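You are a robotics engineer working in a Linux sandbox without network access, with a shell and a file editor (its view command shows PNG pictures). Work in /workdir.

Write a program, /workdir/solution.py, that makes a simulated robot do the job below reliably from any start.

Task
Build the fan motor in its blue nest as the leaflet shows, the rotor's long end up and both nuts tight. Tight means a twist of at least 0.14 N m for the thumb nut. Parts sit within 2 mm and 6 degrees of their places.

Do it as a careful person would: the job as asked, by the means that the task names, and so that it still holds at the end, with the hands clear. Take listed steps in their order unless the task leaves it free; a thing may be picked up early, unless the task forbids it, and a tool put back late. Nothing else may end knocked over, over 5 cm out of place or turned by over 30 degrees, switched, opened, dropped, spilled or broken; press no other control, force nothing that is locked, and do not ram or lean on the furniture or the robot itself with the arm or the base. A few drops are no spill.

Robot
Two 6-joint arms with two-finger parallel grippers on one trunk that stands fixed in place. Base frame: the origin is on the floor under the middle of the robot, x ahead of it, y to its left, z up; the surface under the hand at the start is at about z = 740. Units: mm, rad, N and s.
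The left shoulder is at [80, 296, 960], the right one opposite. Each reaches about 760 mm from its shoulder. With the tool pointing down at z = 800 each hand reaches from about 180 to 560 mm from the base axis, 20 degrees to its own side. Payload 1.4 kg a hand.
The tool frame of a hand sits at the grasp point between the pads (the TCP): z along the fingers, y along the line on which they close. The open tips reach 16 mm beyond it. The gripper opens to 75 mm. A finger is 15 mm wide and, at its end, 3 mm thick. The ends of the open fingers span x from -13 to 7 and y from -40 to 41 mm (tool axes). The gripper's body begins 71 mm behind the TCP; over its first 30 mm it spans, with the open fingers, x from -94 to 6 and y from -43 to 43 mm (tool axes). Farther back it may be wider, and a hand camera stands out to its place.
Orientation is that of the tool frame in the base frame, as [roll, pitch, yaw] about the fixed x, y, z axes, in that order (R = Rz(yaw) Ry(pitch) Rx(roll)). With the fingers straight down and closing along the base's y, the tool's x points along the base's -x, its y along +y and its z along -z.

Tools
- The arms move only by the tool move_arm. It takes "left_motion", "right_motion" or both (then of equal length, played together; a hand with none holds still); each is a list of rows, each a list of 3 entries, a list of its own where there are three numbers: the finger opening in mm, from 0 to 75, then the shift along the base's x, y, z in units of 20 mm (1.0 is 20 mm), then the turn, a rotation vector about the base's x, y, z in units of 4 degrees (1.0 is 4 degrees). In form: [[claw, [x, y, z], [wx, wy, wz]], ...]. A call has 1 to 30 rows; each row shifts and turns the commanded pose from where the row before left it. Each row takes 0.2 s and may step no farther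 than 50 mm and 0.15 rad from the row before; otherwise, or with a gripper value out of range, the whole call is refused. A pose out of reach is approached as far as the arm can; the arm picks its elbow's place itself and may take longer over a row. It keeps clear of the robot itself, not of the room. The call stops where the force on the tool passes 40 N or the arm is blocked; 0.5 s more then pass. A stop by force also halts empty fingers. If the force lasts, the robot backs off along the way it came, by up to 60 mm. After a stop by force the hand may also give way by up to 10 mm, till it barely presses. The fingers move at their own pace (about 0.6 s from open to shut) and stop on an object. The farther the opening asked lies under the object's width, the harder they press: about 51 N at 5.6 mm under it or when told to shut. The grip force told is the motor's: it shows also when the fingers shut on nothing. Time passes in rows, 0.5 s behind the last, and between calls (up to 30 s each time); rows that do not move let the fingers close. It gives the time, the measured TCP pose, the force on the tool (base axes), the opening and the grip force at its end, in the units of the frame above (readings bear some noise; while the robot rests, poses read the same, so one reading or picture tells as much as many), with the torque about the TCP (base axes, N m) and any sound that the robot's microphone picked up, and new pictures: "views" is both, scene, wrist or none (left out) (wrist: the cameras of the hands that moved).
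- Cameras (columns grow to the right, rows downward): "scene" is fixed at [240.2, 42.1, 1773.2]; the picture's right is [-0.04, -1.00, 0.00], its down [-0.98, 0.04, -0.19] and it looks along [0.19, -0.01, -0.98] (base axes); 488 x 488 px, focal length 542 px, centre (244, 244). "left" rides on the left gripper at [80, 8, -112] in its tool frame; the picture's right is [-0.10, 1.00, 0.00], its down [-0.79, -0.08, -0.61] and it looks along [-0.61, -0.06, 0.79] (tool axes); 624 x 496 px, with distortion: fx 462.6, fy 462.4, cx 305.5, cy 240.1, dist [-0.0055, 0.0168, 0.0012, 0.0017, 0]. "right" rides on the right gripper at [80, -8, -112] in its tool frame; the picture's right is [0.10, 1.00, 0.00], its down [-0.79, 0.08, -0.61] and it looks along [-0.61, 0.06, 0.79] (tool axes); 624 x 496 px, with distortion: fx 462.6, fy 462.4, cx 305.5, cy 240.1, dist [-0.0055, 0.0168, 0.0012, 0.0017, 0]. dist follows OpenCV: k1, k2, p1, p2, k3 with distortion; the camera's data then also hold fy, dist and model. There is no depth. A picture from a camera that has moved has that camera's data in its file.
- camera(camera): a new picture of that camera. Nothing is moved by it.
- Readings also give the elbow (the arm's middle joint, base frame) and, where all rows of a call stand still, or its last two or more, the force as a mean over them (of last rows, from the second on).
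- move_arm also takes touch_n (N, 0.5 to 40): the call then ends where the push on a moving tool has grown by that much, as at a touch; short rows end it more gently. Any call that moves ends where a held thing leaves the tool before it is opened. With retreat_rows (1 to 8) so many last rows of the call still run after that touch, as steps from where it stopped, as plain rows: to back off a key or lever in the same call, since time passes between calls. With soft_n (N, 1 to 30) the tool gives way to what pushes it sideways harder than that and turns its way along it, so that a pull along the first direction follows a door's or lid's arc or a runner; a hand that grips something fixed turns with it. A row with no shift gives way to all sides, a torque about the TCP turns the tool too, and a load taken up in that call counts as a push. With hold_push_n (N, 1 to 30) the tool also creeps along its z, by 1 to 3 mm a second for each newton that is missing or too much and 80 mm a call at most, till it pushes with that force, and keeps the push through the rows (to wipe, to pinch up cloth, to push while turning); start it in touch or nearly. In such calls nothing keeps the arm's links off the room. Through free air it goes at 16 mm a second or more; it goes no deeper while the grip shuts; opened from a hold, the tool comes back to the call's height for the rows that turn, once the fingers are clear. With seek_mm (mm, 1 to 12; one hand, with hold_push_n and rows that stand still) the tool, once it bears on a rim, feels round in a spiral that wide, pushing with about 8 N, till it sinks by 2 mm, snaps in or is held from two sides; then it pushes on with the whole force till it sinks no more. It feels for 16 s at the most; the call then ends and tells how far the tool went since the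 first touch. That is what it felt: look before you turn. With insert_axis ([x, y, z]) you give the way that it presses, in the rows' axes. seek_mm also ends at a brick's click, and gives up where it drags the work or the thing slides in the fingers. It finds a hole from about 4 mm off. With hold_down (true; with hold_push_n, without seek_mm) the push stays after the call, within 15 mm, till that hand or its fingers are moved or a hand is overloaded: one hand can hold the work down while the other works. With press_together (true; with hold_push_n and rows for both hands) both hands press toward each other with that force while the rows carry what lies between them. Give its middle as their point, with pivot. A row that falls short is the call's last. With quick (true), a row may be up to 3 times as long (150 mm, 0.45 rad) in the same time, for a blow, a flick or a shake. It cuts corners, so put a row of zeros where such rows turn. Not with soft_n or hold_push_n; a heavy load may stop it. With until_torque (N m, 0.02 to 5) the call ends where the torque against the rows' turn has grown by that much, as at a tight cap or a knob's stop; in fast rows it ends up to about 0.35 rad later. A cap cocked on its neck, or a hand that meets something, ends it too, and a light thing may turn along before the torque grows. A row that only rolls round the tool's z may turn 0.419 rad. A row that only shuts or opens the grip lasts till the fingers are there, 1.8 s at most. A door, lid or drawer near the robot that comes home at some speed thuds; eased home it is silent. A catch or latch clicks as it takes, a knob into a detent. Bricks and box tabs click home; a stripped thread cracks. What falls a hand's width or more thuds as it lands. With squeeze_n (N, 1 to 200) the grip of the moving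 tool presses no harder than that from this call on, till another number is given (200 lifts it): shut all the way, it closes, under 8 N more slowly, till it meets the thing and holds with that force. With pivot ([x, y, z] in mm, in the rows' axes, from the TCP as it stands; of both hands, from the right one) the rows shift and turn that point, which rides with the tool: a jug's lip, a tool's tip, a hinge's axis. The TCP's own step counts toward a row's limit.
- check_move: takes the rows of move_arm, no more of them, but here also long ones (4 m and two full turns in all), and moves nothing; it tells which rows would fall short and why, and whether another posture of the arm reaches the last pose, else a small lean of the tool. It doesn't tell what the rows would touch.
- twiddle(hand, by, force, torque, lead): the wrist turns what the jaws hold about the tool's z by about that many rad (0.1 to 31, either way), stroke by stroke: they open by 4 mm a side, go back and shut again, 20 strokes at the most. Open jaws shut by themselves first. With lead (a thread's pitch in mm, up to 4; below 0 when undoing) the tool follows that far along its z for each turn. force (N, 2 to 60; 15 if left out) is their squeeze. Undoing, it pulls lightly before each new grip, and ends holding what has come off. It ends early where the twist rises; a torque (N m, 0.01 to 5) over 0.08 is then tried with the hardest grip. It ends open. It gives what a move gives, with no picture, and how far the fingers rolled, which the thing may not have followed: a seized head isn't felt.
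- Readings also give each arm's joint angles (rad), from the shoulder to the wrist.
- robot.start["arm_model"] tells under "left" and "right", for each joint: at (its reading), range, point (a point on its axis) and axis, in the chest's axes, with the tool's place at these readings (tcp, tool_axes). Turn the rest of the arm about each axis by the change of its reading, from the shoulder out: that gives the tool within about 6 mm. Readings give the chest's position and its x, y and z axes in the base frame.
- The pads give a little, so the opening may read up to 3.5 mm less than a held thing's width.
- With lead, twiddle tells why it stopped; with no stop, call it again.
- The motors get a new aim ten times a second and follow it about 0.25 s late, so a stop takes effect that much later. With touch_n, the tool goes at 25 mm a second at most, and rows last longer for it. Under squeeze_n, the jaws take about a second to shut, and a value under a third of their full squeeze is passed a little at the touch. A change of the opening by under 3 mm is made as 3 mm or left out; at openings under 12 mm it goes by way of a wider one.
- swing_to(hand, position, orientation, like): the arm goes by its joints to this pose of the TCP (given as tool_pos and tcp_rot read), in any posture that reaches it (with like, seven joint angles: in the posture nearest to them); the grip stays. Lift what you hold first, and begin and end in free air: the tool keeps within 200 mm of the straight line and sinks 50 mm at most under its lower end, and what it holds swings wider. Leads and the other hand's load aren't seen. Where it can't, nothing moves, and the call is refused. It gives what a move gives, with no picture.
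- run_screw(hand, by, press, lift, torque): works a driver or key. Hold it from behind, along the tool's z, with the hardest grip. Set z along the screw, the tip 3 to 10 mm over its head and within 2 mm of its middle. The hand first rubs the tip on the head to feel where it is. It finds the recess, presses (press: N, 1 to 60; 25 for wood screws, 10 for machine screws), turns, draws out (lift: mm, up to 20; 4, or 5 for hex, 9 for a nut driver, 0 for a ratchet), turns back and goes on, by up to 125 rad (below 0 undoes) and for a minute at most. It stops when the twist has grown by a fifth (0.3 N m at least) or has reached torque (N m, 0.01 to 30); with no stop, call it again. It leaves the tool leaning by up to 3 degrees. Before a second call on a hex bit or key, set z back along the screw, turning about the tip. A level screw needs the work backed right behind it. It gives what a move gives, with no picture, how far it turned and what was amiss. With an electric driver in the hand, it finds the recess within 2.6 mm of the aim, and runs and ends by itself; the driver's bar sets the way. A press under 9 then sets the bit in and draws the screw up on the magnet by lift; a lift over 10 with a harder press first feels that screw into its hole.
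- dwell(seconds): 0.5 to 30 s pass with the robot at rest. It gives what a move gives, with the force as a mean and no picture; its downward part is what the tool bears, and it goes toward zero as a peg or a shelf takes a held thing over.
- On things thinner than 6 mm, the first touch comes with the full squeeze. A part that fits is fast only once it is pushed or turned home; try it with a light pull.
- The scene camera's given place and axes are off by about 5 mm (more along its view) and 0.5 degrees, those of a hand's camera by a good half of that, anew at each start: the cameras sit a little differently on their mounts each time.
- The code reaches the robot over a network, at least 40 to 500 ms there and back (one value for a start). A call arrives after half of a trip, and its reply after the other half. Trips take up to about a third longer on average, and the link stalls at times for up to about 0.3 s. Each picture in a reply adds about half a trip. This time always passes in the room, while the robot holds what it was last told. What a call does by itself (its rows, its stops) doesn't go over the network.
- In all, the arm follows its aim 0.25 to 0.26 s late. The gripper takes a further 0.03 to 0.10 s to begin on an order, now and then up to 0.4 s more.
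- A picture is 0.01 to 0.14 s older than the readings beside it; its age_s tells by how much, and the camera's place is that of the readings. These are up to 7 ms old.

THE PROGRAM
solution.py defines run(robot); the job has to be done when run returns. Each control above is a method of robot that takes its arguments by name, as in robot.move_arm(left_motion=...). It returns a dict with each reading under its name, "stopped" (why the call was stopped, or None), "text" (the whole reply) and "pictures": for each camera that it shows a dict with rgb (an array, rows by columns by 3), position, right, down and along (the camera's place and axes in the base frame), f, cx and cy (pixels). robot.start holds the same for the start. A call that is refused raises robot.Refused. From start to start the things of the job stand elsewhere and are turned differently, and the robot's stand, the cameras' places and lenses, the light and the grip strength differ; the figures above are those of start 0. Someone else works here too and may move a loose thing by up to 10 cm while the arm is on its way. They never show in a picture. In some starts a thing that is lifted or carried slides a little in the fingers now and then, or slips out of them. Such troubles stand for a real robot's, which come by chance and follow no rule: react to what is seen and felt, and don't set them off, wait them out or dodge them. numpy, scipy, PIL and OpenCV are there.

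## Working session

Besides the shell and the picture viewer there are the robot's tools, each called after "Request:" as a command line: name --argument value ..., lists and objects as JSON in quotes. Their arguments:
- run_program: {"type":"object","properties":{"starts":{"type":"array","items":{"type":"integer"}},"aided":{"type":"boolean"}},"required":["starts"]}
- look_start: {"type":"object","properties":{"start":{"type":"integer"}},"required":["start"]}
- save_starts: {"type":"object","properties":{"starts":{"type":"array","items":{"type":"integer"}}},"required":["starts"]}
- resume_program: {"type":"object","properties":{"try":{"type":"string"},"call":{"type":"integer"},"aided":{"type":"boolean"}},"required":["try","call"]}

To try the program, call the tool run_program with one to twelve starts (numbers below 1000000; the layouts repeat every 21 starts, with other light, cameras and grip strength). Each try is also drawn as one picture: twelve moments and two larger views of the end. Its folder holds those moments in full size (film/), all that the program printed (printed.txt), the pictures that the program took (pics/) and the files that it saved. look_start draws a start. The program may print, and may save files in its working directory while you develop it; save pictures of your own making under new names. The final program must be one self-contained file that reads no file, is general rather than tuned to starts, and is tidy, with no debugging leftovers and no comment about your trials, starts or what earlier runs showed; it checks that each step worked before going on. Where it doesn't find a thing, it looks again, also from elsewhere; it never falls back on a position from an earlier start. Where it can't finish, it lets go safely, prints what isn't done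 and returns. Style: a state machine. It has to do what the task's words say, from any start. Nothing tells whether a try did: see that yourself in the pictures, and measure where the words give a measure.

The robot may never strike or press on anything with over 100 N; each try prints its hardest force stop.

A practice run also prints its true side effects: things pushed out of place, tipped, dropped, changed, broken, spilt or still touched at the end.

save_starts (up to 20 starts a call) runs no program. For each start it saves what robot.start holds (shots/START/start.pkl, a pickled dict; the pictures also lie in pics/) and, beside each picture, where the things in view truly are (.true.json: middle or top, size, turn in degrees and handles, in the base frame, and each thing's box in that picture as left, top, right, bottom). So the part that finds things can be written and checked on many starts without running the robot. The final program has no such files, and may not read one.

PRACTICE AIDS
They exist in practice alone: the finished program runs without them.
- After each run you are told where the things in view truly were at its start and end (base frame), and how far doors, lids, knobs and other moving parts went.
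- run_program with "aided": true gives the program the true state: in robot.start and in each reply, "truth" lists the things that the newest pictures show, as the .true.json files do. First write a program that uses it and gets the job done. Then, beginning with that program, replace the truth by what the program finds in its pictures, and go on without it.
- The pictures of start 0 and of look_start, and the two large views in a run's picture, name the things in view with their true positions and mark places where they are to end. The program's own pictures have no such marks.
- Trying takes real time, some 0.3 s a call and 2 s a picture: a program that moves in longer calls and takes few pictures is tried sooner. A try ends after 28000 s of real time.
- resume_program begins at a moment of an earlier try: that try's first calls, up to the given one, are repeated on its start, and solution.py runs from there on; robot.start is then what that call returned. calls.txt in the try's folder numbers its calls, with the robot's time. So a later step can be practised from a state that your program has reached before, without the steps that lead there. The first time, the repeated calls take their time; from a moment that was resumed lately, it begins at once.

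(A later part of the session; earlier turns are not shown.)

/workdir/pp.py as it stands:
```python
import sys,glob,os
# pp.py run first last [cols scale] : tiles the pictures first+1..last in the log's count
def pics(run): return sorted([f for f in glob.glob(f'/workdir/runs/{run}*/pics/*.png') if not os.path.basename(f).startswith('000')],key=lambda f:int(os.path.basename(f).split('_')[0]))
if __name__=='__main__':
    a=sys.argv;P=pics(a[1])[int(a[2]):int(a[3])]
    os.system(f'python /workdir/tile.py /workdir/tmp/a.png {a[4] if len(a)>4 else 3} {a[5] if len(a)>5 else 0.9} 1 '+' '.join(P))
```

```bash
cd /workdir && sed -n 1,420p src/z_main.py
```

```text
# ---------------------------------------------------------------------------------------------
# The job, as a state machine
# ---------------------------------------------------------------------------------------------

PARKING = {"left": 30, "right": 0}  # headings (degrees) at which an idle arm waits
Scan = collections.namedtuple("Scan", "radius claw headings")
SCANS = (Scan(280, 4, {"left": (6, -14, -34), "right": (22, 0)}),
         Scan(340, OPEN, {"left": (16, -4, -24, -44), "right": (44, 32, 11)}),
         Scan(200, 4, {"left": (20, -15, -50), "right": (50, 15, -20)}))
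CALIBRATION = ((0, 0, 340), (28, 8, 290), (-28, 8, 290), (0, -11, 300), (0, 17, 280))  # swing, tilt, distance
SLIDE = 0.4  # a load that bears on something slides outward by about this (mm)
NEAR = 1.5  # a load this near to a height has reached it (mm)
LIGHT, GENTLE, HARD = 2.0, 5.0, 33.0  # pushes (N)
SOFT = 14.0  # a squeeze (N)
COCKED = 4 * DEG
SLIPPED, SWIVELLED = 8.0, 14 * DEG  # a part that has moved this far in the fingers is taken anew (mm, rad)
PECKS, RUBS, PRESSES = 7, 3, 4
PITCH = 0.8  # of the studs' thread (mm)
LAST_TURNS = 2.4  # a nut this near to its seat is turned with the hardest grip (mm)
STOP_TWIST, TIGHT = 0.25, 0.2  # N m, with a margin over the 0.14 that is asked for
TROUBLES, PLANS = 9, 16  # in one step, before giving up


class State(enum.Enum):
    FIND_NEST = enum.auto()
    CALIBRATE = enum.auto()
    SURVEY = enum.auto()
    CHOOSE = enum.auto()
    PICK = enum.auto()
    RAISE_ROTOR = enum.auto()
    TURN_OVER = enum.auto()
    SET_DOWN = enum.auto()
    INSERT = enum.auto()
    REGRIP = enum.auto()
    RELEASE = enum.auto()
    CHECK = enum.auto()
    PRESS = enum.auto()
    RUN_DOWN = enum.auto()
    TIGHTEN = enum.auto()
    NEXT_STEP = enum.auto()
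    RECOVER = enum.auto()
    FINISH = enum.auto()
    GIVE_UP = enum.auto()
    END = enum.auto()


class Job:
    """Each state is the method of its name, which returns the next state or raises Trouble."""

    def __init__(self, robot):
        self.robot = robot
        self.hands = [Hand(robot, name) for name in ("left", "right")]
        self.hand = self.hands[0]
        self.site = self.plan = self.strokes = self.seen = None
        self.calibrated = False
        self.steps = list(STEPS)
        self.counts = collections.Counter()

    def run(self, state=State.FIND_NEST):
        while state is not State.END:
            enter(self, state)  #D
            try:
                self.counts[state] += 1
                state = getattr(self, state.name.lower())()
            except (Trouble, self.robot.Refused) as trouble:
                trace("\nTROUBLE", state.name, trouble)  #D
                self.trouble = str(trouble)  #D
                print(f"Trouble: {trouble}.")
                state = State.RECOVER if self.counts[State.RECOVER] < TROUBLES else State.GIVE_UP

    @property
    def step(self):
        return self.steps[0]

    # ----- getting about

    def park(self, hand):
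        joints = hand.lookout(PARKING[hand.name] * DEG)
        if np.abs(joints - hand.joints).max() > 0.05:
            self.leave(hand, joints)

    def leave(self, hand, joints, **options):
        """Goes to readings high above the bench."""
        hand.follow([*(self.site.route(hand, hand.model(joints)[0])[:1] if self.site else []), joints], **options)

    def use(self, hand):
        if hand is not self.hand:
            self.park(self.hand)
        self.hand = hand
        return hand

    def travel(self, target, **options):
        self.hand.follow(self.site.route(self.hand, target), pace=24 if self.hand.load else 38, **options)

    def rise(self):
        """Takes the fingers straight up, out from among the studs and parts."""
        hand = self.hand
        height = BENCH + self.site.top() + 6 - apply(hand.place, gripper_points(hand.opening))[:, 2].min()
        if height > 3:
            hand.follow([hand.nearest(shifted(hand.place, height * UP))], pace=12)

    # ----- finding the way round

    def find_nest(self):
        for hand in self.hands:
            hand.find_mount()
            self.park(hand)
        nest = next((place for place in map(blue_patch, self.wide_views()) if place is not None), None)
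        if nest is None:
            raise Trouble("the blue nest is not to be seen")
        self.site = Site(self.hands, nest)
        return State.CALIBRATE

    def wide_views(self):
        yield View(self.robot.camera(camera="scene")["pictures"]["scene"])
        for scan, hand in itertools.product(SCANS, self.hands):
            for heading in scan.headings[hand.name]:
                self.use(hand).follow([hand.lookout(heading * DEG, scan.radius)], look=True)
                yield hand.view()

    def calibrate(self):
        """Each hand looks at the nest from several sides and so learns where it truly is."""
        site, whole = self.site, NEST.joined(REAR)
        for hand in self.hands:
            self.use(hand)
            bearing, distance = hand.bearing_of(site.nest[:3, 3])
            tilt, found = np.clip((distance - 480) / 4.5, 12, 28) * DEG, 0
            for swing, more, away in CALIBRATION:
                target = hand.sight(site.nest[:3, 3] + 10 * UP, bearing + swing * DEG, tilt + more * DEG, away)
                hand.follow([hand.nearest(shifted(target, UP * max(0, BENCH + 150 - target[2, 3])))], look=True)
                view = hand.view()
                start = view.locate(whole, site.nest, 28, [hand.body()])[0] if found else self.first_sight(view)
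                fit = hand.measure(view, whole, site.nest, start=start, spreads=WIDE)
                trace("  cal", hand.name, round(fit.agreement, 2), fit.step * D6)  #D
                if fit.good(0.7):
                    hand.learn(fit, view)
                    found += 1
            if found < 3:
                raise Trouble(f"the {hand.name} hand does not see the nest well")
        self.calibrated = True
        return State.SURVEY

    def first_sight(self, view):
        """The nest in a picture of a hand that is not calibrated. The first hand settles how it is turned."""
        site, others, patch = self.site, [self.hand.body()], blue_patch(view)
        if patch is None:
            return view.locate(NEST, site.nest, 66, others)[0]
        guesses = [upright(view.eye + (patch[:3, 3] - view.eye) * scale, yaw_of(patch) + yaw * DEG)
                   for scale in (0.93, 1, 1.07) for yaw in (-7, 0, 7, 83, 90, 97)]
        found = view.search(NEST, guesses, 18, others)[0]
        if self.hand is self.hands[0]:
            site.nest = site.home = site.stack = upright(site.nest[:3, 3], wrap(yaw_of(found), math.pi))
        return upright(found[:3, 3], yaw_of(site.nest) + wrap(yaw_of(found) - yaw_of(site.nest), math.pi))

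    def survey(self):
        """Charts the bench anew, as things may have been moved."""
        site, kind = self.site, self.step.kind
        left = [step.kind for step in self.steps]
        chart, strays = Chart(site.nest, site.bodies()), STRAYS.get(kind, [])
        for scan in SCANS:
            may_have_fallen = self.counts[State.PICK] > 0 or scan is not SCANS[0]
            kinds = [other for other in KINDS if other in left] + strays * may_have_fallen
            for hand in (self.hand, site.other(self.hand)):
                other = site.other(self.use(hand))
                for heading in scan.headings[hand.name]:
                    self.leave(hand, hand.lookout(heading * DEG, scan.radius), claw=scan.claw, look=True)
                    chart.add(hand.view(), kinds, hand.body(), other.spheres(other.joints))
            if len(chart.of_kind(kind)) >= left.count(kind):
                break
        site.chart = chart
        trace("  chart", [(p.kind.name, *p.foot[:2].round().tolist(), *[round(yaw_of(p.place) / DEG), round(p.merit, 2)] * p.kind.is_stray) for p in chart.parts])  #D
        return State.CHOOSE

    def choose(self):
        """Plans the next move of a part."""
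        site, kind = self.site, self.step.kind
        found = site.chart.of_kind(kind) or site.chart.of_kind(*STRAYS.get(kind, []))
        parts = [grip for part in found for grip in part.grips()]
        if not parts:
            raise Trouble(f"no {kind.name} is to be seen on the bench")
        if self.counts[State.CHOOSE] > PLANS:
            raise Trouble(f"the {kind.name} does not come to stand within reach")
        self.park(self.hand)
        self.plan = site.plan(self.step, parts, may_relay=self.counts[State.SET_DOWN] < 2)
        if self.plan is None:
            raise Trouble(f"no hand can bring the {kind.name} to its place")
        p = self.plan  #D
        trace("  plan", p.hand.name, round(p.cost, 1), p.part.foot, np.array([p.tilt, p.take, p.give or 0]) / DEG, p.heir and p.heir.name, p.part.kind.width)  #D
        return State.PICK

    # ----- moving a part

    def pick(self):
        plan, hand = self.plan, self.use(self.plan.hand)
        kind, back = plan.part.kind, -level(plan.take)
        hand.attend(plan.part.place if self.step.kind is ROTOR else upright(plan.part.foot, plan.take),
                    uncertainty([6, 6, 0.1], [0.05, 0.05, 2 if kind.facets else 0.01]))

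        def grasp():
            turned = wrap(yaw_of(hand.subject) - plan.take, kind.facets) if kind.facets else 0
            return kind.grasp(hand.subject[:3, 3], plan.take + turned, plan.tilt)

        def look(reach):
            view, others = hand.view(), self.site.bodies(stout=True)
            start = view.locate(kind.shape, hand.subject, reach, [hand.body(), *others])[0]
            fit = hand.measure(view, kind.shape, None, others, start=start, spreads=WIDE)
            trace("  see", round(fit.agreement, 2), fit.step * D6, "miss", difference(hand.place, grasp()) * D6)  #D
            if not fit.good(0.6 if reach > 20 and not kind.is_stray else 0.42):
                raise Trouble(f"the {kind.name} is no longer where it was")
            hand.learn(fit, view)

        self.travel(shifted(grasp(), 45 * UP + 20 * back), claw=OPEN, look=True)
        others = [hand.body(), *self.site.bodies(stout=True)]
        if self.step.kind is NUT and self.site.chart.revise(plan.part.charted, hand.view(), others):
            return State.CHOOSE
        look(50)
        hand.go(shifted(grasp(), (26 if kind.square else 14) * UP + 3 * back), pace=16, claw=kind.claw, look=True)
        look(12)
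        hand.go(shifted(grasp(), 3 * UP), pace=6, look=True)
        look(6)
        for attempt in range(4):
            tolerance = (0.9 if kind.hold < 5 else 1.5) + 0.25 * attempt
            if np.abs(difference(hand.place, grasp())[:3]).max() < tolerance:
                break
            hand.settle(grasp(), 0.8 * tolerance)
            look(4)
        else:
            raise Trouble(f"the fingers do not get round the {kind.name}")
        self.site.chart.parts = [part for part in self.site.chart.parts if part is not plan.part.charted]
        if kind is LONG_END:
            return State.RAISE_ROTOR
        foot = hand.subject[:3, 3]
        hand.grip(0, squeeze_n=SOFT)
        if self.take_up(kind, hand.subject) > SLIPPED:
            plan.give = plan.take
            self.stand(foot)
            raise Trouble(f"the {kind.name} has slid in the fingers")
        if kind in QUARTER_TURNS and plan.tilt in kind.tilts:
            return State.TURN_OVER
        return State.SET_DOWN if plan.heir else State.INSERT

    def take_up(self, kind, place, play=Load.LOOSE):
        """Shuts the fingers on a part, lifts it a little and makes sure of it. Tells how far it has slid."""
        hand = self.hand
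        hand.grip(0, squeeze_n=HARDEST)
        load = Load(hand, kind, place)
        trace("  closed", hand.opening, load.held[:3, 3])  #D
        if not load.is_there():
            raise Trouble(f"the fingers missed the {kind.name}")
        load.held[1, 3] = 0
        hand.load, hand.weight, gripped = load, kind.weight, load.held[:3, 3]
        hand.go(shifted(hand.place, 22 * UP), pace=8, look=True)
        load.check(hand.view(), self.site.bodies(stout=True), play)
        trace(" at", load.held[:3, 3])  #D
        return np.linalg.norm(load.held[:3, 3] - gripped)

    def raise_rotor(self):
        """Tips the fallen rotor up by its long end, in a grip so light that the shaft turns in it."""
        hand = self.hand
        hand.pinch(ROTOR.width)
        route = [hand.nearest(shifted(hand.place, hand.subject[:3, :3] @ way)) for way in RAISING]
        hand.follow(route, pace=4, free=False)
        hand.grip(0, squeeze_n=40)
        hanging = upright((hand.place @ Load.PADS)[:3, 3] - (ROTOR.height - 10) * UP)
        self.take_up(ROTOR, hanging, Load.SWUNG)
        return State.SET_DOWN

    def turn_over(self):
        """Has the part set down a quarter turn nearer to upright, if there is room for that."""
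        hand, part = self.hand, self.plan.part
        turned = Part(QUARTER_TURNS[part.kind], part.place, part.merit)
        if self.site.free_spot(hand, hand, turned, hand.load.tilt - 90 * DEG):
            self.plan.part, self.plan.heir = turned, hand
            hand.load.regard_as(turned.kind)
        return State.SET_DOWN

    def holding(self, foot, square_to=None):
        """The tool's pose at which the load stands upright at `foot`, with the planned heading."""
        load = self.hand.load
        yaw = self.plan.give - heading_of(inverse(load.held))
        if square_to is not None and load.kind.square:
            yaw += wrap(yaw_of(square_to) - yaw, 90 * DEG)
        return upright(foot, yaw) @ inverse(load.held)

    def set_down(self):
        """Takes the load to a bare spot, to be picked anew from there."""
        hand, plan = self.hand, self.plan
        found = self.site.free_spot(hand, plan.heir or hand, plan.part, hand.load.tilt)
        plan.give, spot = found or (plan.take, plan.part.foot)
        self.travel(self.holding(spot + 25 * UP))
        self.stand(spot)
        return State.SURVEY

    def stand(self, spot):
        """Lowers the load until the bench bears it, and lets it go."""
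        hand = self.hand
        hand.go(self.holding(spot + min(8, hand.load.place[2, 3] - spot[2]) * UP), pace=5)
        for depth in range(0, 60, 4):
            hand.go(self.holding(spot - depth * UP), pace=1.5, free=False)
            trace(" stand", difference(hand.load.place, upright(spot, yaw_of(hand.load.place))) * D6)  #D
            height = hand.load.place[2, 3] - spot[2]
            if height > 5 - depth:
                break
        hand.go(self.holding(spot + (height + 2) * UP), pace=3, free=False, look=True)
        with contextlib.suppress(Trouble):
            hand.load.check(hand.view())
        hand.go(self.holding(spot + (height - 1.5) * UP), pace=1.5, free=False)
        trace(" stood", difference(hand.load.place, upright(spot, yaw_of(hand.load.place))) * D6)  #D
        self.let_go(40)

    def let_go(self, rise):
        hand, kind = self.hand, self.hand.load.kind
        hand.weight = 0.0
        hand.ease()
        hand.load = None
        hand.grip(kind.release)
        hand.go(shifted(hand.place, rise * UP), pace=10)

    # ----- fitting a part

    def offset(self):
        """Where the load's foot is: its distance from the line of its seat, and its height."""
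        foot = apply(inverse(self.site.seat(self.step, 0)), self.hand.load.place[:3, 3])
        return float(np.linalg.norm(foot[:2])), float(foot[2])

    def in_line(self, height, aside=0.0):
        return self.holding(self.site.seat(self.step, height)[:3, 3] + aside, self.site.stack)

    def look_at_stack(self):
        """High over its first gate, a long part may leave the stack out of the picture."""
        self.site.observe(self.hand, needed=self.offset()[1] < self.step.gates[0] + 22)

    def move_load(self, *heights, aside=0.0, look=True, **options):
        hand = self.hand
        route = [hand.fine(self.in_line(height, aside), hand.load.place[:3, 3]) for height in heights]
        hand.follow(route, look=look, **options)
        if look:
            self.look_at_stack()
        trace(" ->", np.array(heights), (difference(hand.place, self.in_line(0))[3:] / DEG).round(1),  #D
              apply(inverse(self.site.seat(self.step, 0)), hand.load.place[:3, 3]).round(1), hand.push[2] or "")  #D
        return self.offset()

    def insert(self):
        hand, site, step = self.hand, self.site, self.step
        site.attend(hand)
        self.travel(self.in_line(site.top() + HOVER + 3), look=True)
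        self.look_at_stack()
        trace(" hover", self.offset())  #D
        if abs(hand.load.tilt - self.plan.tilt) > SWIVELLED:
            return State.SET_DOWN
        self.descend(step.gates[0] + 3)
        for gate in step.gates:
            self.drive(gate + 3, GENTLE)
            self.pass_gate(gate, step.force if gate == step.gates[-1] else GENTLE)
        self.drive(step.rest, step.force)
        return State.REGRIP if step is LOWER_BEARING else State.RELEASE

    def descend(self, goal):
        """Brings the load down in line through free air, looking on the way."""
        for attempt in range(8):
            height = self.offset()[1]
            if height < goal + max(2, 0.7 * attempt):
                return
            self.move_load(max(height - 28, goal + 7 * (height > goal + 16)), pace=7)
        raise Trouble(f"something holds the {self.step.name} up")

    def pass_gate(self, gate, most):
        """Sets the load on the rim and rubs it into line until it goes in; later tries feel round about."""
        step, hand = self.step, self.hand
        shallow = step.rest > gate - step.through
        inward = -SLIDE * level(hand.bearing_of(self.site.stack[:3, 3])[0])
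        for peck in range(PECKS):
            if self.offset()[1] < gate - step.through:
                return
            aside, tolerance = 0.8 * level(2.4 * peck) * (peck > 1), 0.8 + 0.1 * peck
            if peck:
                hand.ease()
                self.move_load(gate + 7, aside=aside + inward, pace=3, look=False)
                self.move_load(gate + 3, aside=aside + inward, pace=2)
            off, height = self.move_load(gate + 1, gate - 3.5, aside=aside + inward, pace=1.5, free=False)
            for _ in range(RUBS):
                if height > gate - step.through and (off > tolerance or height > gate + 0.5):
                    hand.push = -LIGHT * UP
                    off, height = self.move_load(height - 0.5, aside=aside, pace=1, free=False)
            in_mouth = height < gate - 0.7 or off < tolerance and height < gate + 0.5
            if in_mouth and (shallow or self.drive(gate - step.through - NEAR, most, LIGHT)):
                return
        raise Trouble(f"the {step.name} does not go in")

    def drive(self, goal, most, force=0.0):
        """Lowers the load where it is guided, with the push that a tight fit needs. Tells whether it got there."""
        hand, height = self.hand, self.offset()[1]
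        force = max(force, -hand.push[2])
        while height > goal + NEAR and force <= most:
            hand.push, stride = -force * UP, 3 if force > 1.5 else 10
            target = max(goal - 1.5, height - stride)
            before, height = height, self.move_load(target, pace=stride / 3.5, free=False)[1]
            force = max(0.0, force + (2 if before - height < 1 else 0.3 * (height - target)))
        return height <= goal + NEAR

    def push_down(self, joints, force):
        """Presses down from these readings with a force that rises slowly, and takes it off again."""
        hand, aims = self.hand, []
        for push in np.r_[np.linspace(-hand.push[2], force, 4 + int(force / 2.5))[1:], force, force]:
            hand.push = -push * UP
            aims.append(hand.aim_for(joints, 0))
        hand.play(aims, hand.claw)
        trace("  pushed", force, hand.reply[hand.name + "_ft_force"])  #D
        hand.ease()

    def regrip(self):
        """Takes the bearing anew by its upper edge, so that the fingers keep it square as they push it in."""
        hand, site, step, plan = self.hand, self.site, self.step, self.plan

        def grasp():
            return BEARING.grasp(site.seat(step, step.rest + 2.2)[:3, 3], plan.give, plan.tilt)

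        self.push_down(hand.joints, 2 * GENTLE)
```

```bash
cd /workdir && sed -n 420,700p src/z_main.py
```

```text
        self.push_down(hand.joints, 2 * GENTLE)
        self.let_go(2)
        for _ in range(4):
            site.observe(hand, [(BEARING.shape, site.seat(step, step.rest))])
            trace(" regrip", difference(hand.place, grasp()) * D6)  #D
            if np.abs(difference(hand.place, grasp())[:3] / [1.3, 1.3, 0.7]).max() < 1:
                break
            hand.settle(grasp(), 0.6)
        hand.grip(0)
        trace(" regripped", hand.opening)  #D
        if BEARING.is_held(hand.opening):
            self.push_down(hand.joints, HARD - 3)
        hand.grip(BEARING.release)
        return State.CHECK

    def release(self):
        hand, step = self.hand, self.step
        if step.kind is not NUT:
            hand.weight = 0.0
            self.push_down(hand.joints, min(HARD, 5 - hand.push[2]))
        self.let_go(max(10.0, self.site.top() + 8 - self.offset()[1] - step.kind.hold))
        return State.CHECK

    def find_on_stack(self, view, heights):
        """The step's part on the stack, at about one of the given heights, or None."""
        site, kind = self.site, self.step.kind
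        others = [self.hand.body(), *site.bodies()]
        spread = uncertainty([0.5, 0.5, 2], [1, 1, 1] if kind.square else [4, 4, 1])
        fits = [view.fit(kind.shape, site.seat(self.step, height), spread, others) for height in heights]
        fit = max(fits, key=lambda found: found.agreement)
        trace(" on stack", round(fit.agreement, 2), fit.count, difference(fit.place, site.seat(self.step, 0)) * D6)  #D
        return fit.place if fit.good() else None

    def check(self):
        """Looks whether the part is home, and decides what it still needs."""
        hand, site, step = self.hand, self.site, self.step
        self.rise()
        site.attend(hand)
        foot = site.seat(step, step.seat + step.kind.face)[:3, 3]
        bearing, distance = hand.bearing_of(foot)
        swing = (0, 18, -18)[self.counts[State.RECOVER] % 3] * DEG
        target = hand.sight(foot, bearing + swing, np.clip((distance - 440) / 5, 10, 30) * DEG, 190)
        self.travel(shifted(target, UP * max(0, BENCH + OVER_ALL + 18 - target[2, 3])), claw=OPEN, look=True)
        view = site.observe(hand, [(step.kind.shape, site.seat(step, step.rest))], kept=0.3)
        self.seen = self.find_on_stack(view, np.arange(step.seat, step.gates[0] + 3, 2.5))
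        if self.seen is None:
            return State.SURVEY
        foot = apply(inverse(site.seat(step, 0)), self.seen[:3, 3])
        if step.kind is NUT and foot[2] < step.gates[0] - step.through:
            return State.NEXT_STEP if self.counts["tight"] and foot[2] < step.seat + LAST_TURNS else State.RUN_DOWN
        pressed = self.counts[State.PRESS]
        is_down = foot[2] < step.seat + (1.9 if pressed or step.kind.square else 1.2)
        is_level = lean_of(self.seen) < COCKED or pressed == PRESSES
        if is_down and is_level and (pressed or step.rest == step.seat):
            return State.NEXT_STEP
        if pressed < PRESSES:
            return State.PRESS
        raise Trouble(f"the {step.name} does not go home")

    def press(self):
        """Presses the part home with the fingertips; one that is cocked is pressed toward its high side."""
        site, step, plan = self.site, self.step, self.plan
        relative = inverse(site.stack) @ self.seen
        face, span, wide = apply(relative, step.kind.face * UP), step.span, step.span + 14
        if step is LOWER_BEARING and lean_of(relative) > COCKED:
            face, span, wide = face - 8.5 * unit(relative[:3, 2] * [1, 1, 0]), 4, 4
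            self.park(self.hand)
            plan.hand, plan.give, plan.tilt = site.way_to_press(apply(site.stack, face), span)
            trace(" way", plan.hand.name, plan.give / DEG, plan.tilt / DEG)  #D
            site.attend(plan.hand)
        hand = self.use(plan.hand)

        def above(height):
            return pressing(apply(site.stack, face) + height * UP, plan.give, plan.tilt)

        clear = max(20.0, site.top() + 12 - relative[2, 3] - step.kind.face)
        self.travel(above(clear + 4), claw=wide, look=True)
        site.observe(hand, [(step.kind.shape, site.stack @ relative)], needed=False)
        for height, claw in ((14, wide), (4, span)):
            hand.follow([hand.fine(above(height), site.stack[:3, 3])], pace=height, claw=claw, look=True)
            site.observe(hand, [(step.kind.shape, site.stack @ relative)])
            trace(" press", difference(hand.place, above(0)) * D6)  #D
        hand.settle(above(2), 1.3)
        trace(" press", difference(hand.place, above(0)) * D6)  #D
        joints = hand.fine(above(0), site.stack[:3, 3])
        hand.follow([joints], pace=1.5, free=False)
        self.push_down(joints, min(HARD, 24 + 4 * self.counts[State.PRESS]))
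        hand.go(above(10), pace=5)
        hand.go(above(clear), pace=12, claw=wide)
        return State.CHECK

    # ----- nuts

    def at_nut(self, heading):
        return turning(self.seen[:3, 3], heading, self.strokes.tilt)

    def strokes_for(self, way):
        """How many strokes take the nut this far down its thread."""
        return math.ceil(way / PITCH * 2 * math.pi / np.ptp(self.strokes.headings))

    def arc(self, headings):
        route, joints = [], self.hand.joints
        for heading in headings:
            joints = self.hand.joints_for(self.at_nut(heading), joints)[0]
            route.append(joints)
        return route

    def see_nut(self):
        """Measures the nut's height on its stud."""
        height = apply(inverse(self.site.stack), self.seen[:3, 3])[2]
        view = self.site.observe(self.hand, [(NUT.shape, self.seen)])
        place = self.find_on_stack(view, [height])
        if place is None:
            raise Trouble("the nut does not show on its stud")
        height = apply(inverse(self.site.stack), place[:3, 3])[2]
        self.seen = self.site.seat(self.step, height)
        trace("  yaw", [t["yaw"] for t in self.robot.truth or [] if t["name"] == "thumb nut" and t["centre"][2] > 800], end="")  #D
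        return height

    def grip_nut(self, squeeze):
        hand = self.hand
        hand.settle(self.at_nut(self.strokes.headings[0]), 1.6)
        trace("  nut miss", difference(hand.place, self.at_nut(self.strokes.headings[0]))[:3])  #D
        hand.grip(0, squeeze_n=squeeze)
        if abs(hand.opening - NUT.width + 1) > 3.5:
            raise Trouble("the fingers missed the nut")

    def turn_back(self):
        """Lets the nut go, swings back to the beginning of a stroke and tells the nut's height."""
        hand, headings = self.hand, self.strokes.headings
        hand.ease()
        hand.grip(NUT_CLAW)
        back = [heading for heading in headings[:0:-1] if heading > heading_of(hand.place)]
        hand.follow(self.arc([*back, headings[0]]), look=True)
        return self.see_nut()

    def run_down(self):
        """Starts the nut on its thread and turns it most of the way down, with a light grip."""
        site, step = self.site, self.step
        self.counts["tight"] = 0
        self.park(self.hand)
        self.strokes = site.strokes(step)
        if self.strokes is None:
            raise Trouble("no hand can turn the nut")
        hand, headings = self.use(self.strokes.hand), self.strokes.headings
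        trace("  strokes", hand.name, np.array([self.strokes[1], headings[0], headings[-1]]) / DEG)  #D
        site.attend(hand)
        middle = headings[len(headings) // 2]
        self.travel(shifted(self.at_nut(middle), 38 * UP), claw=NUT_CLAW, look=True)
        self.see_nut()
        hand.go(shifted(self.at_nut(middle), 12 * UP), pace=10, look=True)
        self.see_nut()
        hand.go(self.at_nut(middle), pace=4)
        hand.follow(self.arc([heading for heading in headings if heading < middle]), look=True)
        self.see_nut()
        heights, patience = [self.turn_back()], self.strokes_for(1.4)
        while heights[-1] > step.seat + LAST_TURNS:
            if len(heights) > patience and heights[-1 - patience] - heights[-1] < 0.3:
                raise Trouble("the nut does not run down")
            self.grip_nut(SOFT)
            hand.push = -1.0 * UP * (heights[-1] > step.rest - 0.6)
            hand.follow(self.arc(headings[1:]), pace=32, free=False)
            trace("  turned", hand.opening, round(hand.twist(self.seen[:3, 3]), 2), difference(hand.place, self.at_nut(headings[-1])) * D6)  #D
            heights.append(self.turn_back())
        return State.TIGHTEN

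    def feel_twists(self):
        """Turns a little way in steps, and yields the twists that are read once the play is taken up."""
        for angle in range(5, 38, 4):
            self.hand.follow(self.arc([self.strokes.headings[0] - angle * DEG]), pace=14, free=False)
            if angle > 5:
                trace(" felt [%.2f]" % self.hand.twist(self.seen[:3, 3]))  #D
                yield self.hand.twist(self.seen[:3, 3])

    def tighten(self):
        """Turns on until the twist has stopped the hand twice, and measures it against that of the empty hand."""
        hand, idle, stops = self.hand, np.mean(list(self.feel_twists())), 0
        for _ in range(self.strokes_for(LAST_TURNS + 2) + 6):
            self.turn_back()
            self.grip_nut(HARDEST)
            if stops < 2:
                hand.follow(self.arc(self.strokes.headings[1:]), pace=28, free=False, until_torque=STOP_TWIST)
                stops = stops + 1 if hand.reply["stopped"] else 0
            elif held := next((twist - idle for twist in self.feel_twists() if twist - idle > TIGHT), None):
                break
            else:
                stops = 1
        else:
            raise Trouble("the nut does not come tight")
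        print(f"The {self.step.name} holds a twist of {held:.2f} N m.")
        self.counts["tight"] = 1
        hand.ease()
        hand.grip(NUT_CLAW)
        return State.CHECK

    # ----- between the steps

    def next_step(self):
        step = self.steps.pop(0)
        self.site.built = self.site.built.joined(step.kind.shape, (*step.centre, step.seat))
        self.site.mishaps.clear()
        self.counts.clear()
        return State.SURVEY if self.steps else State.FINISH

    def recover(self):
        """Gets the hand clear, and takes up the step again from what is then seen."""
        hand, plan = self.hand, self.plan
        hand.ease()
        if not self.calibrated:
            return State.FIND_NEST
        self.site.mishaps.append((hand, hand.place))
        if hand.load and hand.load.is_there():
            off, height = self.offset()
            if off < 3 and height < self.step.gates[-1] - self.step.through:
                return State.RELEASE
            hand.go(shifted(hand.place, 8 * UP), pace=4)
            once_more = self.counts[State.INSERT] % 2 and not plan.heir and not self.counts[State.GIVE_UP]
            return State.INSERT if once_more else State.SET_DOWN
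        hand.load, hand.weight = None, 0.0
        if hand.claw < ROTOR.width:
            hand.grip(min(OPEN, hand.opening + 6), squeeze_n=HARDEST)
        return State.CHECK

    def finish(self):
        for hand in self.hands:
            self.park(hand)
        print("The motor is built and both nuts are tight.")
        return State.END

    def give_up(self):
        """Leaves a held part standing safely, takes the hands clear and tells what is left to do."""
        print(f"Not done: {', '.join(step.name for step in self.steps) or 'parking the arms'}.")
        try:
            state = self.recover()
            if state in (State.RELEASE, State.SET_DOWN):
                getattr(self, state.name.lower())()
            if self.calibrated:
                self.rise()
            self.park(self.hand)
        except (Trouble, self.robot.Refused) as trouble:
            print(f"The {self.hand.name} hand stays where it is: {trouble}.")
        return State.END


def run(robot):
    Job(robot).run()
```

```bash
cd /workdir && cat src/g_site.py
```

```text
# ---------------------------------------------------------------------------------------------
# The workplace: what stands where, and which grasps and ways are free
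# ---------------------------------------------------------------------------------------------

MAT_REACH = 540.0  # the mat is taken to be free this far to either side of the nest
TRUNK = 152.0  # the robot keeps its hands this far ahead of its middle
OVER_ALL = 115.0  # higher than any part
HOVER = 16.0  # a part comes straight down from this far over the stack
STACK_PLAY = uncertainty([1.0, 1.0, 0.2], [0.25, 0.25, 1.5])  # of the motor in its nest
HANDY = 440.0  # a hand works best this far from its shoulder
ASIDE = 75 * DEG  # a hand that is swung this far can tilt well both ways
NUT_CLAW = 30.0
CHART_ERROR = 4.0
RELAY_COST = 12.0


class Plan:
    """How a part is to be moved: the hand's tilt and headings, and the `heir` that is to take it over."""

    def __init__(self, cost, hand, part, tilt, take, give=None, heir=None):
        self.cost = cost
        self.hand = hand
        self.part = part
        self.tilt = tilt
        self.take = take
        self.give = give
        self.heir = heir


Strokes = collections.namedtuple("Strokes", "hand tilt headings")


def tilt_cost(tilt):
    return 0.5 * abs(tilt / DEG - 18) + 1.5 * max(0.0, tilt / DEG - 34)


def crowding(gap):
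    return 1.2 * max(0.0, 4.5 - gap) ** 2 if gap > -7 else np.inf


def pressing(top, heading, tilt):
    """The tool's pose at which the fingertips bear on either side of `top`."""
    return fingers_at(top, heading, tilt) @ pose([1.5, 0, 0])


def turning(foot, heading, tilt):
    """The tool's pose for turning a nut, with its rim well within the pads."""
    return fingers_at(foot + 3.5 * UP - 4 * level(heading), heading, tilt)


class Site:
    """The nest, the stack that is built in it, and the chart of the bench round it."""

    def __init__(self, hands, nest):
        self.hands = hands
        self.nest = self.home = self.stack = nest
        self.built = REAR
        self.chart = None
        self.mishaps = []  # the hands and poses at which the present step went wrong

    def bodies(self, stout=False):
        """The nest and the stack; `stout` allows for a stud or the shaft that is right before the lens."""
        rods = [Prism(solid.half[0] + 3, np.add(solid.z, 3), solid.centre)
                for solid in self.built.solids if stout and solid.half[0] < 4]
        return [(NEST, self.nest), (self.built, self.stack)] + [(Shape(rods), self.stack)] * stout

    def other(self, hand):
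        return self.hands[hand is self.hands[0]]

    def seat(self, step, height):
        return self.stack @ pose([*step.centre, height])

    def top(self):
        return max(solid.z[1] for solid in self.built.solids)

    # ----- looking

    def attend(self, hand):
        hand.attend(self.stack, STACK_PLAY)

    def observe(self, hand, cover=(), kept=0.94, needed=True):
        """Corrects the hand's pose, that of the stack and that of the load from one picture."""
        view = hand.view()
        if hand.load:
            hand.load.check(view, self.bodies())
            cover = [*cover, (hand.load.kind.shape, hand.load.place)]
        hand.loosen(self.home, STACK_PLAY, kept)
        hand.track(view, NEST, self.nest, [*cover, (self.built, hand.subject)], 0.78)
        if not hand.track(view, self.built, None, [*cover, (NEST, self.nest)], 0.62) and needed:
            raise Trouble("the motor does not show as expected")
        self.stack = hand.subject
        return view

    # ----- room

    def clearance(self, points, but=None):
        """How far the points keep from all things `but` the charted part by which they are placed."""
        gap = self.chart.clearance(points, but) - CHART_ERROR if self.chart else np.inf
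        near = points[np.linalg.norm(points - self.nest[:3, 3] - 50 * UP, axis=1) < 120]
        if len(near):
            to_nest = min(shape.distance(apply(inverse(place), near)) for shape, place in self.bodies())
            gap = min(gap, to_nest - CHART_ERROR * (but is not None))
        return gap

    def gaps(self, tool, claw, but=None):
        """How far the gripper keeps from things at large, and from the studs and the shaft."""
        rods = self.built.rods()
        local = apply(inverse(tool) @ self.stack, rods[:, :3])
        return (self.clearance(apply(tool, gripper_points(claw)), but),
                min((solid.distance(local) - rods[:, 3]).min() for solid in gripper_shape(claw, 1, 0).solids))

    def strain(self, hand, target, bend=0.7):
        """The cost of a pose: the arm should be well bent, over the mat, clear of the robot and untroubled."""
        joints = hand.reach(target, bend)
        if joints is None:
            return np.inf
        own, other = hand.spheres(joints), self.other(hand).spheres(self.other(hand).joints)
        apart = np.linalg.norm(own[:, None, :3] - other[:, :3], axis=2) - own[:, 3:] - other[:, 3]
        x, y, _, radius = own[-len(HAND_BALLS) - 2:].T
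        if apart.min() < 0 or (x - radius).min() < TRUNK or np.abs(y - self.nest[1, 3]).max() > MAT_REACH:
            return np.inf
        alike = [difference(target, place) for tried, place in self.mishaps if tried is hand]
        return (50 * max(0.0, 1.2 - joints[2]) ** 2
                + sum(10 * math.exp(-16 * step[3:] @ step[3:]) for step in alike if math.hypot(*step[:2]) < 25))

    def route(self, hand, target):
        """Readings for a way up, across and down to `target`, no higher than is needed."""
        points, end = gripper_points(hand.opening)[::3], hand.nearest(target)
        if hand.load:
            points = np.vstack([points, apply(hand.load.held, hand.load.kind.underside())])
        for height in (40, 65, 90, 125, 150, 180):
            ends = [hand.nearest(shifted(place, UP * max(0, BENCH + height - apply(place, points)[:, 2].min())))
                    for place in (hand.place, target)]
            swept = np.vstack([apply(hand.model(joints)[0], points) for joints in np.linspace(*ends, 24)])
            lowest = swept[:, 2].min() - BENCH
            if lowest > OVER_ALL or hand.load and lowest > 25 and self.clearance(swept) > 13:
                break
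        return [*ends, end]

    # ----- plans

    def best_heading(self, hand, kind, place, tilt, rise, crowd):
        """The cheapest heading at which to hold a part that is at `place`, as (cost, heading)."""
        foot = place[:3, 3]
        bearing, best = hand.bearing_of(foot)[0], (np.inf, None)
        if hand.reach(kind.grasp(foot, bearing, tilt)) is None:
            return best
        pitch = kind.facets or 7.5 * DEG
        for swing in sorted(wrap(yaw_of(place) - bearing, pitch) + np.arange(-9, 10) * pitch, key=abs):
            cost, grasp = 0.15 * abs(swing) / DEG, kind.grasp(foot, bearing + swing, tilt)
            if cost >= best[0] or abs(swing) > max(66 * DEG, 0.55 * pitch):
                break
            cost += crowd(grasp)
            if cost < best[0]:
                cost += self.strain(hand, grasp)
            if cost < best[0] and self.strain(hand, shifted(grasp, rise * UP), 0.62) < np.inf:
                best = cost, bearing + swing
        return best

    def taking(self, hand, part, tilt):
        def crowd(grasp):
            under_camera = apply(grasp, CAMERA_BODY[:3])[2] - CAMERA_BODY[3] - BENCH
            return sum(map(crowding, [under_camera - 2, *self.gaps(grasp, part.kind.claw, part.charted)]))

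        cost, heading = self.best_heading(hand, part.kind, part.place, tilt, 30, crowd)
        if part.kind in (FALLEN, CROSSWISE) or tilt not in part.kind.tilts:
            cost += 3 * RELAY_COST + tilt_cost(part.kind.tilts[0])
        elif part.kind is ON_RIM and cost < np.inf and level(heading) @ part.place[:3, 0] < 0:
            cost += 2 * RELAY_COST  # taken from this side, it comes to lie collar up first
        return cost, heading

    def giving(self, hand, step, tilt):
        kind = step.kind

        def crowd(grasp):
            gaps = [self.gaps(grasp, claw) for claw in (kind.width - 1, kind.release)]
            if kind is not NUT:
                top = self.seat(step, step.seat + kind.face)[:3, 3]
                gaps.append((np.inf, self.gaps(pressing(top, heading_of(grasp), tilt), step.span)[1] + 1.5))
            return sum(map(crowding, np.min(gaps, axis=0)))

        return self.best_heading(hand, kind, self.seat(step, step.rest), tilt, self.top() + HOVER - step.rest, crowd)

    def plan(self, step, parts, may_relay):
        """The cheapest way to bring one of the parts to its seat; it may have to be set down elsewhere first."""
        ways = [(hand, tilt, tilt_cost(tilt), *self.giving(hand, step, tilt)) for hand in self.hands for tilt in TILTS]
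        takes = {(hand, tilt, part): self.taking(hand, part, tilt)
                 for hand in self.hands for part in parts for tilt in TILTS}
        plans = [Plan(base + giving + takes[hand, tilt, part][0], hand, part, tilt, takes[hand, tilt, part][1], give)
                 for hand, tilt, base, giving, give in ways for part in parts if part.kind is step.kind]
        heir, _, base, giving, _ = min(ways, key=lambda way: way[2] + way[3])
        (hand, tilt, part), (taking, take) = min(takes.items(), key=lambda item: tilt_cost(item[0][1]) + item[1][0])
        relayed = tilt_cost(tilt) / 2 + taking + base + giving + RELAY_COST * (2 if step.kind is ROTOR else 1)
        if all(may_relay and relayed < plan.cost for plan in plans) and self.free_spot(hand, heir, part, tilt):
            plans.append(Plan(relayed, hand, part, tilt, take, heir=heir))
        return min((plan for plan in plans if plan.cost < np.inf), key=lambda plan: plan.cost, default=None)

    def free_spot(self, hand, heir, part, tilt):
        """A heading and a bare place on the mat where one hand can leave a part for the next."""
        radius = 55 if part.kind in (FALLEN, CROSSWISE) else part.kind.radius
        nearest, *tilts = (380, tilt, part.kind.tilts[-1]) if part.kind in QUARTER_TURNS else (300, tilt)
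        bare = cv2.distanceTransform(self.chart.bare.astype(np.uint8), cv2.DIST_L2, 3) * CELL
        spots = np.array(list(itertools.product(range(nearest, 600, 20), range(-400, 440, 20), [BENCH])))
        spots = spots[bare[tuple(cells_of(spots).T[::-1])] > radius + 25]
        spots = [spot for spot in spots if hand.bearing_of(spot)[1] < HANDY + 4 * max(-18, tilt / DEG)]
        spots.sort(key=lambda spot: sum(abs(arm.bearing_of(spot)[1] - HANDY) for arm in (hand, heir))
                   + 0.15 * np.linalg.norm(spot - part.foot))

        def is_free(grasp):
            return (self.clearance(apply(grasp, WRIST[None])) > 85
                    and min(self.gaps(grasp, part.kind.claw, part.charted)) > 8 and self.strain(hand, grasp) < np.inf)

        for spot, swing in itertools.product(spots[:120], [0] if tilt > -25 * DEG else [ASIDE, -ASIDE]):
            heading = hand.bearing_of(spot)[0] + swing
            if (self.clearance(spot[None]) > radius + 35
                    and all(is_free(part.kind.grasp(spot, heading, lean)) for lean in tilts)):
                return heading, spot
        return None

    def way_to_press(self, top, span):
        """The hand, the heading and the tilt at which fingertips `span` apart pass the studs best."""
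        def cost(way):
            hand, heading, tilt = way
            tool = pressing(top, heading, tilt)
            return (tilt_cost(tilt) + crowding(self.gaps(tool, span)[1] - 4)
                    + self.strain(hand, tool) + self.strain(hand, shifted(tool, self.top() * UP), 0.62))

        return min(((hand, hand.bearing_of(top)[0] + swing * DEG, tilt)
                    for hand in self.hands for swing in range(-60, 61, 10) for tilt in TILTS), key=cost)

    def strokes(self, step):
        """The hand, its tilt and the headings, first to last, for turning a nut on its stud."""
        foot, best = self.seat(step, step.seat)[:3, 3], (np.inf, None)
        for hand, tilt in itertools.product(self.hands, TILTS):
            headings = hand.bearing_of(foot)[0] + np.arange(66, -67, -6) * DEG
            strains = {}
            for heading in headings:
                grasp = turning(foot, heading, tilt)
                roomy = min(*self.gaps(grasp, NUT.width), *self.gaps(grasp, NUT_CLAW)) > 3
                strains[heading] = self.strain(hand, grasp) if roomy else np.inf
            for is_free, run in itertools.groupby(headings, key=lambda heading: strains[heading] < np.inf):
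                run = list(run)
                cost = tilt_cost(tilt) + 500 / len(run) + np.mean([strains[heading] for heading in run])
                if is_free and len(run) > 6 and cost < best[0]:
                    best = cost, Strokes(hand, tilt, run)
        return best[1]
```

```bash
cd /workdir && cat t27.py; echo ------; cat t26.py; echo -----; ls runs/092_start197 | head; ls runs/093_start197 | head -40; cat runs/092_start197/printed.txt | head -40
```

```text
import pickle,numpy as np,sys,itertools
from multiprocessing import Pool
exec(open('solution.py').read().split('RESUME=')[0])
data=pickle.load(open('tmp/nuts.pkl','rb'))
L={}
for k,v in dict(N=[0,3,6,7,12,13,16,17,21,25,26,33,35,36,43,45,46,48],UP=[4,8,9,14,15,18,19,22,23,27,30,34,37,38,42],SIDE=[1,2,5,11,20,24,28,29,31,32,39,40,41,44,47,49]).items():
    for i in v: L[i]=k
def model(rc=5.6,zc=0,zk=3.5,hole=ANY,rh=2.95,flank=0,rimc=ANY,zt=12,base=0):
    s=Shape([Prism(8.5,(zk+.5,11.5)),Prism(rc-.4,(zc+.2,4.5))])
    s.circle(9,zt,pitch=1.2);s.circle(9,zk,rimc,pitch=1.2);s.flank(9,(4.5,11),pitch=1)
    for z in (zc-.1,12.1): s.circle(rh,z,hole,outward=(-1,0),pitch=1)
    s.circle(rc,zc,pitch=1.2)
    if flank: s.flank(rc,(zc+.3,zk),pitch=.8)
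    if base: s.circle(rc,zk,pitch=1.2)
    return s
V={}
for i in L:
    V[i]=View(data[i]['pic']);V[i].camera=data[i]['camera']
def ag(i,kind,shape):
    v=V[i];start=v.search(shape,kind.turns(data[i]['foot'])[::3],14)[0]
    start[:3,3]=v.on_level(v.project(start[:3,3]),BENCH)
    return v.fit(shape,start,uncertainty([4,4,.1],[.1,.1,4 if kind.facets else .1])).agreement
def test(o):
    s=Laid(model(**o),COLLAR_UP.lie)
    r={k:np.array([ag(i,COLLAR_UP,s) for i in L if L[i]==k]) for k in ('N','UP','SIDE')}
    return o,' '.join('%s %.2f[%.2f %.2f]'%(k,a.mean(),a.min(),a.max()) for k,a in r.items())
def side(o):
    o=dict(o);z=o.pop('z')
    s=Laid(model(**o),tipped([7.75,0,z],-90*DEG))
    r={k:np.array([ag(i,KS,s) for i in L if L[i]==k]) for k in ('N','UP','SIDE')}
    return z,o,' '.join('%s %.2f[%.2f %.2f]'%(k,a.mean(),a.min(),a.max()) for k,a in r.items())
KS=STRAYS[NUT][1]
if __name__=='__main__':
    r={k:np.array([ag(i,NUT,NUT.shape) for i in L if L[i]==k]) for k in ('N','UP','SIDE')}
    print('NUT model',' '.join('%s %.2f[%.2f %.2f]'%(k,a.mean(),a.min(),a.max()) for k,a in r.items()))
    with Pool(4) as p:
        for x in p.map(test,eval(sys.argv[1])): print(*x)
        for x in p.map(side,eval(sys.argv[2])): print('side',*x)
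------
# gathers the first close pictures of nuts
import sys,glob,re,pickle,gzip,json,os,numpy as np,cv2
import pp
S={};exec(open('solution.py').read().split('RESUME=')[0],S)
def recs(d):
    out=[];f=open(d+'/rec.pkl','rb')
    while 1:
        try: out.append(pickle.load(f))
        except EOFError: return out
data=[]
for d in sorted(sum((glob.glob(f'runs/{a}_start*') for a in sys.argv[1:]),[])):
    R=recs(d);P=sorted([f for f in glob.glob(d+'/pics/*.png') if not os.path.basename(f).startswith('000')],key=lambda f:int(os.path.basename(f).split('_')[0]))
    for m in re.finditer(r'== PICK \w+ nut call (\d+) pics (\d+)',open(d+'/log.txt').read()):
        call,pic=int(m[1]),int(m[2])
        open('/tmp/_s.pkl','wb').write(gzip.open(f'{d}/state_{call}_PICK.pkl').read())
        job,_=S['_load']('/tmp/_s.pkl',None);h=job.plan.hand
        r=next((r for r in R if r['what']=='move' and r['n']>call and r['options'].get('views')),None)
        if r is None or pic>=len(P): continue
        j=json.load(open(P[pic][:-4]+'.json'));j['rgb']=cv2.imread(P[pic])[...,::-1]
        data.append(dict(name=d[5:]+':%d'%call,pic=j,camera=r['tool']@h.mount,foot=job.plan.part.foot,tool=r['tool'],side=h.side))
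pickle.dump(data,open('tmp/nuts.pkl','wb'))
ims=[]
for i,x in enumerate(data):
    v=S['View'](x['pic']);v.camera=x['camera']
    pl=v.locate(S['NUT'].shape,S['upright'](x['foot']),50)[0];x['foot']=pl[:3,3]
    u,w=v.project(pl[:3,3]+[0,0,7]).astype(int);r=32
    im=cv2.copyMakeBorder(v.rgb.astype(np.uint8),r,r,r,r,0)[w:w+2*r,u:u+2*r][::-1,::-1,::-1]
    im=cv2.resize(im,(160,160),interpolation=cv2.INTER_CUBIC);cv2.putText(im,str(i),(2,14),0,.5,(255,255,255));ims.append(im)
pickle.dump(data,open('tmp/nuts.pkl','wb'))
while len(ims)%10: ims.append(ims[0]*0)
cv2.imwrite('tmp/a.png',np.vstack([np.hstack(ims[i:i+10]) for i in range(0,len(ims),10)]))
-----
calls.txt
film
film.png
pics
printed.txt
solution.py
calls.txt
film
film.png
log.txt
pics
printed.txt
rec.pkl
solution.py
state_102_INSERT.pkl
state_111_RELEASE.pkl
state_116_CHECK.pkl
state_117_NEXT_STEP.pkl
state_117_SURVEY.pkl
state_122_CHOOSE.pkl
state_123_PICK.pkl
state_131_SET_DOWN.pkl
state_141_SURVEY.pkl
state_147_CHOOSE.pkl
state_147_PICK.pkl
state_14_SURVEY.pkl
state_155_INSERT.pkl
state_163_RELEASE.pkl
state_168_CHECK.pkl
state_169_NEXT_STEP.pkl
state_169_SURVEY.pkl
state_174_CHOOSE.pkl
state_175_PICK.pkl
state_184_INSERT.pkl
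state_192_RELEASE.pkl
state_197_CHECK.pkl
state_198_NEXT_STEP.pkl
state_198_SURVEY.pkl
state_19_CHOOSE.pkl
state_203_CHOOSE.pkl
state_204_PICK.pkl
state_20_PICK.pkl
state_212_INSERT.pkl
state_216_RELEASE.pkl
state_219_CHECK.pkl
state_220_NEXT_STEP.pkl
Trouble: stopped in row 5 (left hand): the force on the tool passed its limit at 51 N (the readings are from after the stop); the commanded pose is now the measured one.
Trouble: stopped in row 5 (left hand): the force on the tool passed its limit at 68 N (the readings are from after the stop); the commanded pose is now the measured one.
Trouble: stopped in row 5 (left hand): the force on the tool passed its limit at 63 N (the readings are from after the stop); the commanded pose is now the measured one.
Trouble: stopped in row 5 (left hand): the force on the tool passed its limit at 69 N (the readings are from after the stop); the commanded pose is now the measured one.
Trouble: stopped in row 6 (left hand): the force on the tool passed its limit at 64 N (the readings are from after the stop); the commanded pose is now the measured one.
Trouble: stopped in row 5 (left hand): the force on the tool passed its limit at 81 N (the readings are from after the stop); the commanded pose is now the measured one.
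Trouble: stopped in row 4 (left hand): the force on the tool passed its limit at 48 N (the readings are from after the stop); the commanded pose is now the measured one.
Trouble: stopped in row 5 (left hand): the force on the tool passed its limit at 75 N (the readings are from after the stop); the commanded pose is now the measured one.
Trouble: stopped in row 5 (left hand): the force on the tool passed its limit at 74 N (the readings are from after the stop); the commanded pose is now the measured one.
Trouble: stopped in row 5 (left hand): the force on the tool passed its limit at 82 N (the readings are from after the stop); the commanded pose is now the measured one.
Not done: upper bearing, front bracket, first nut, second nut.
The left hand stays where it is: stopped in row 5 (left hand): the force on the tool passed its limit at 71 N (the readings are from after the stop); the commanded pose is now the measured one.
```

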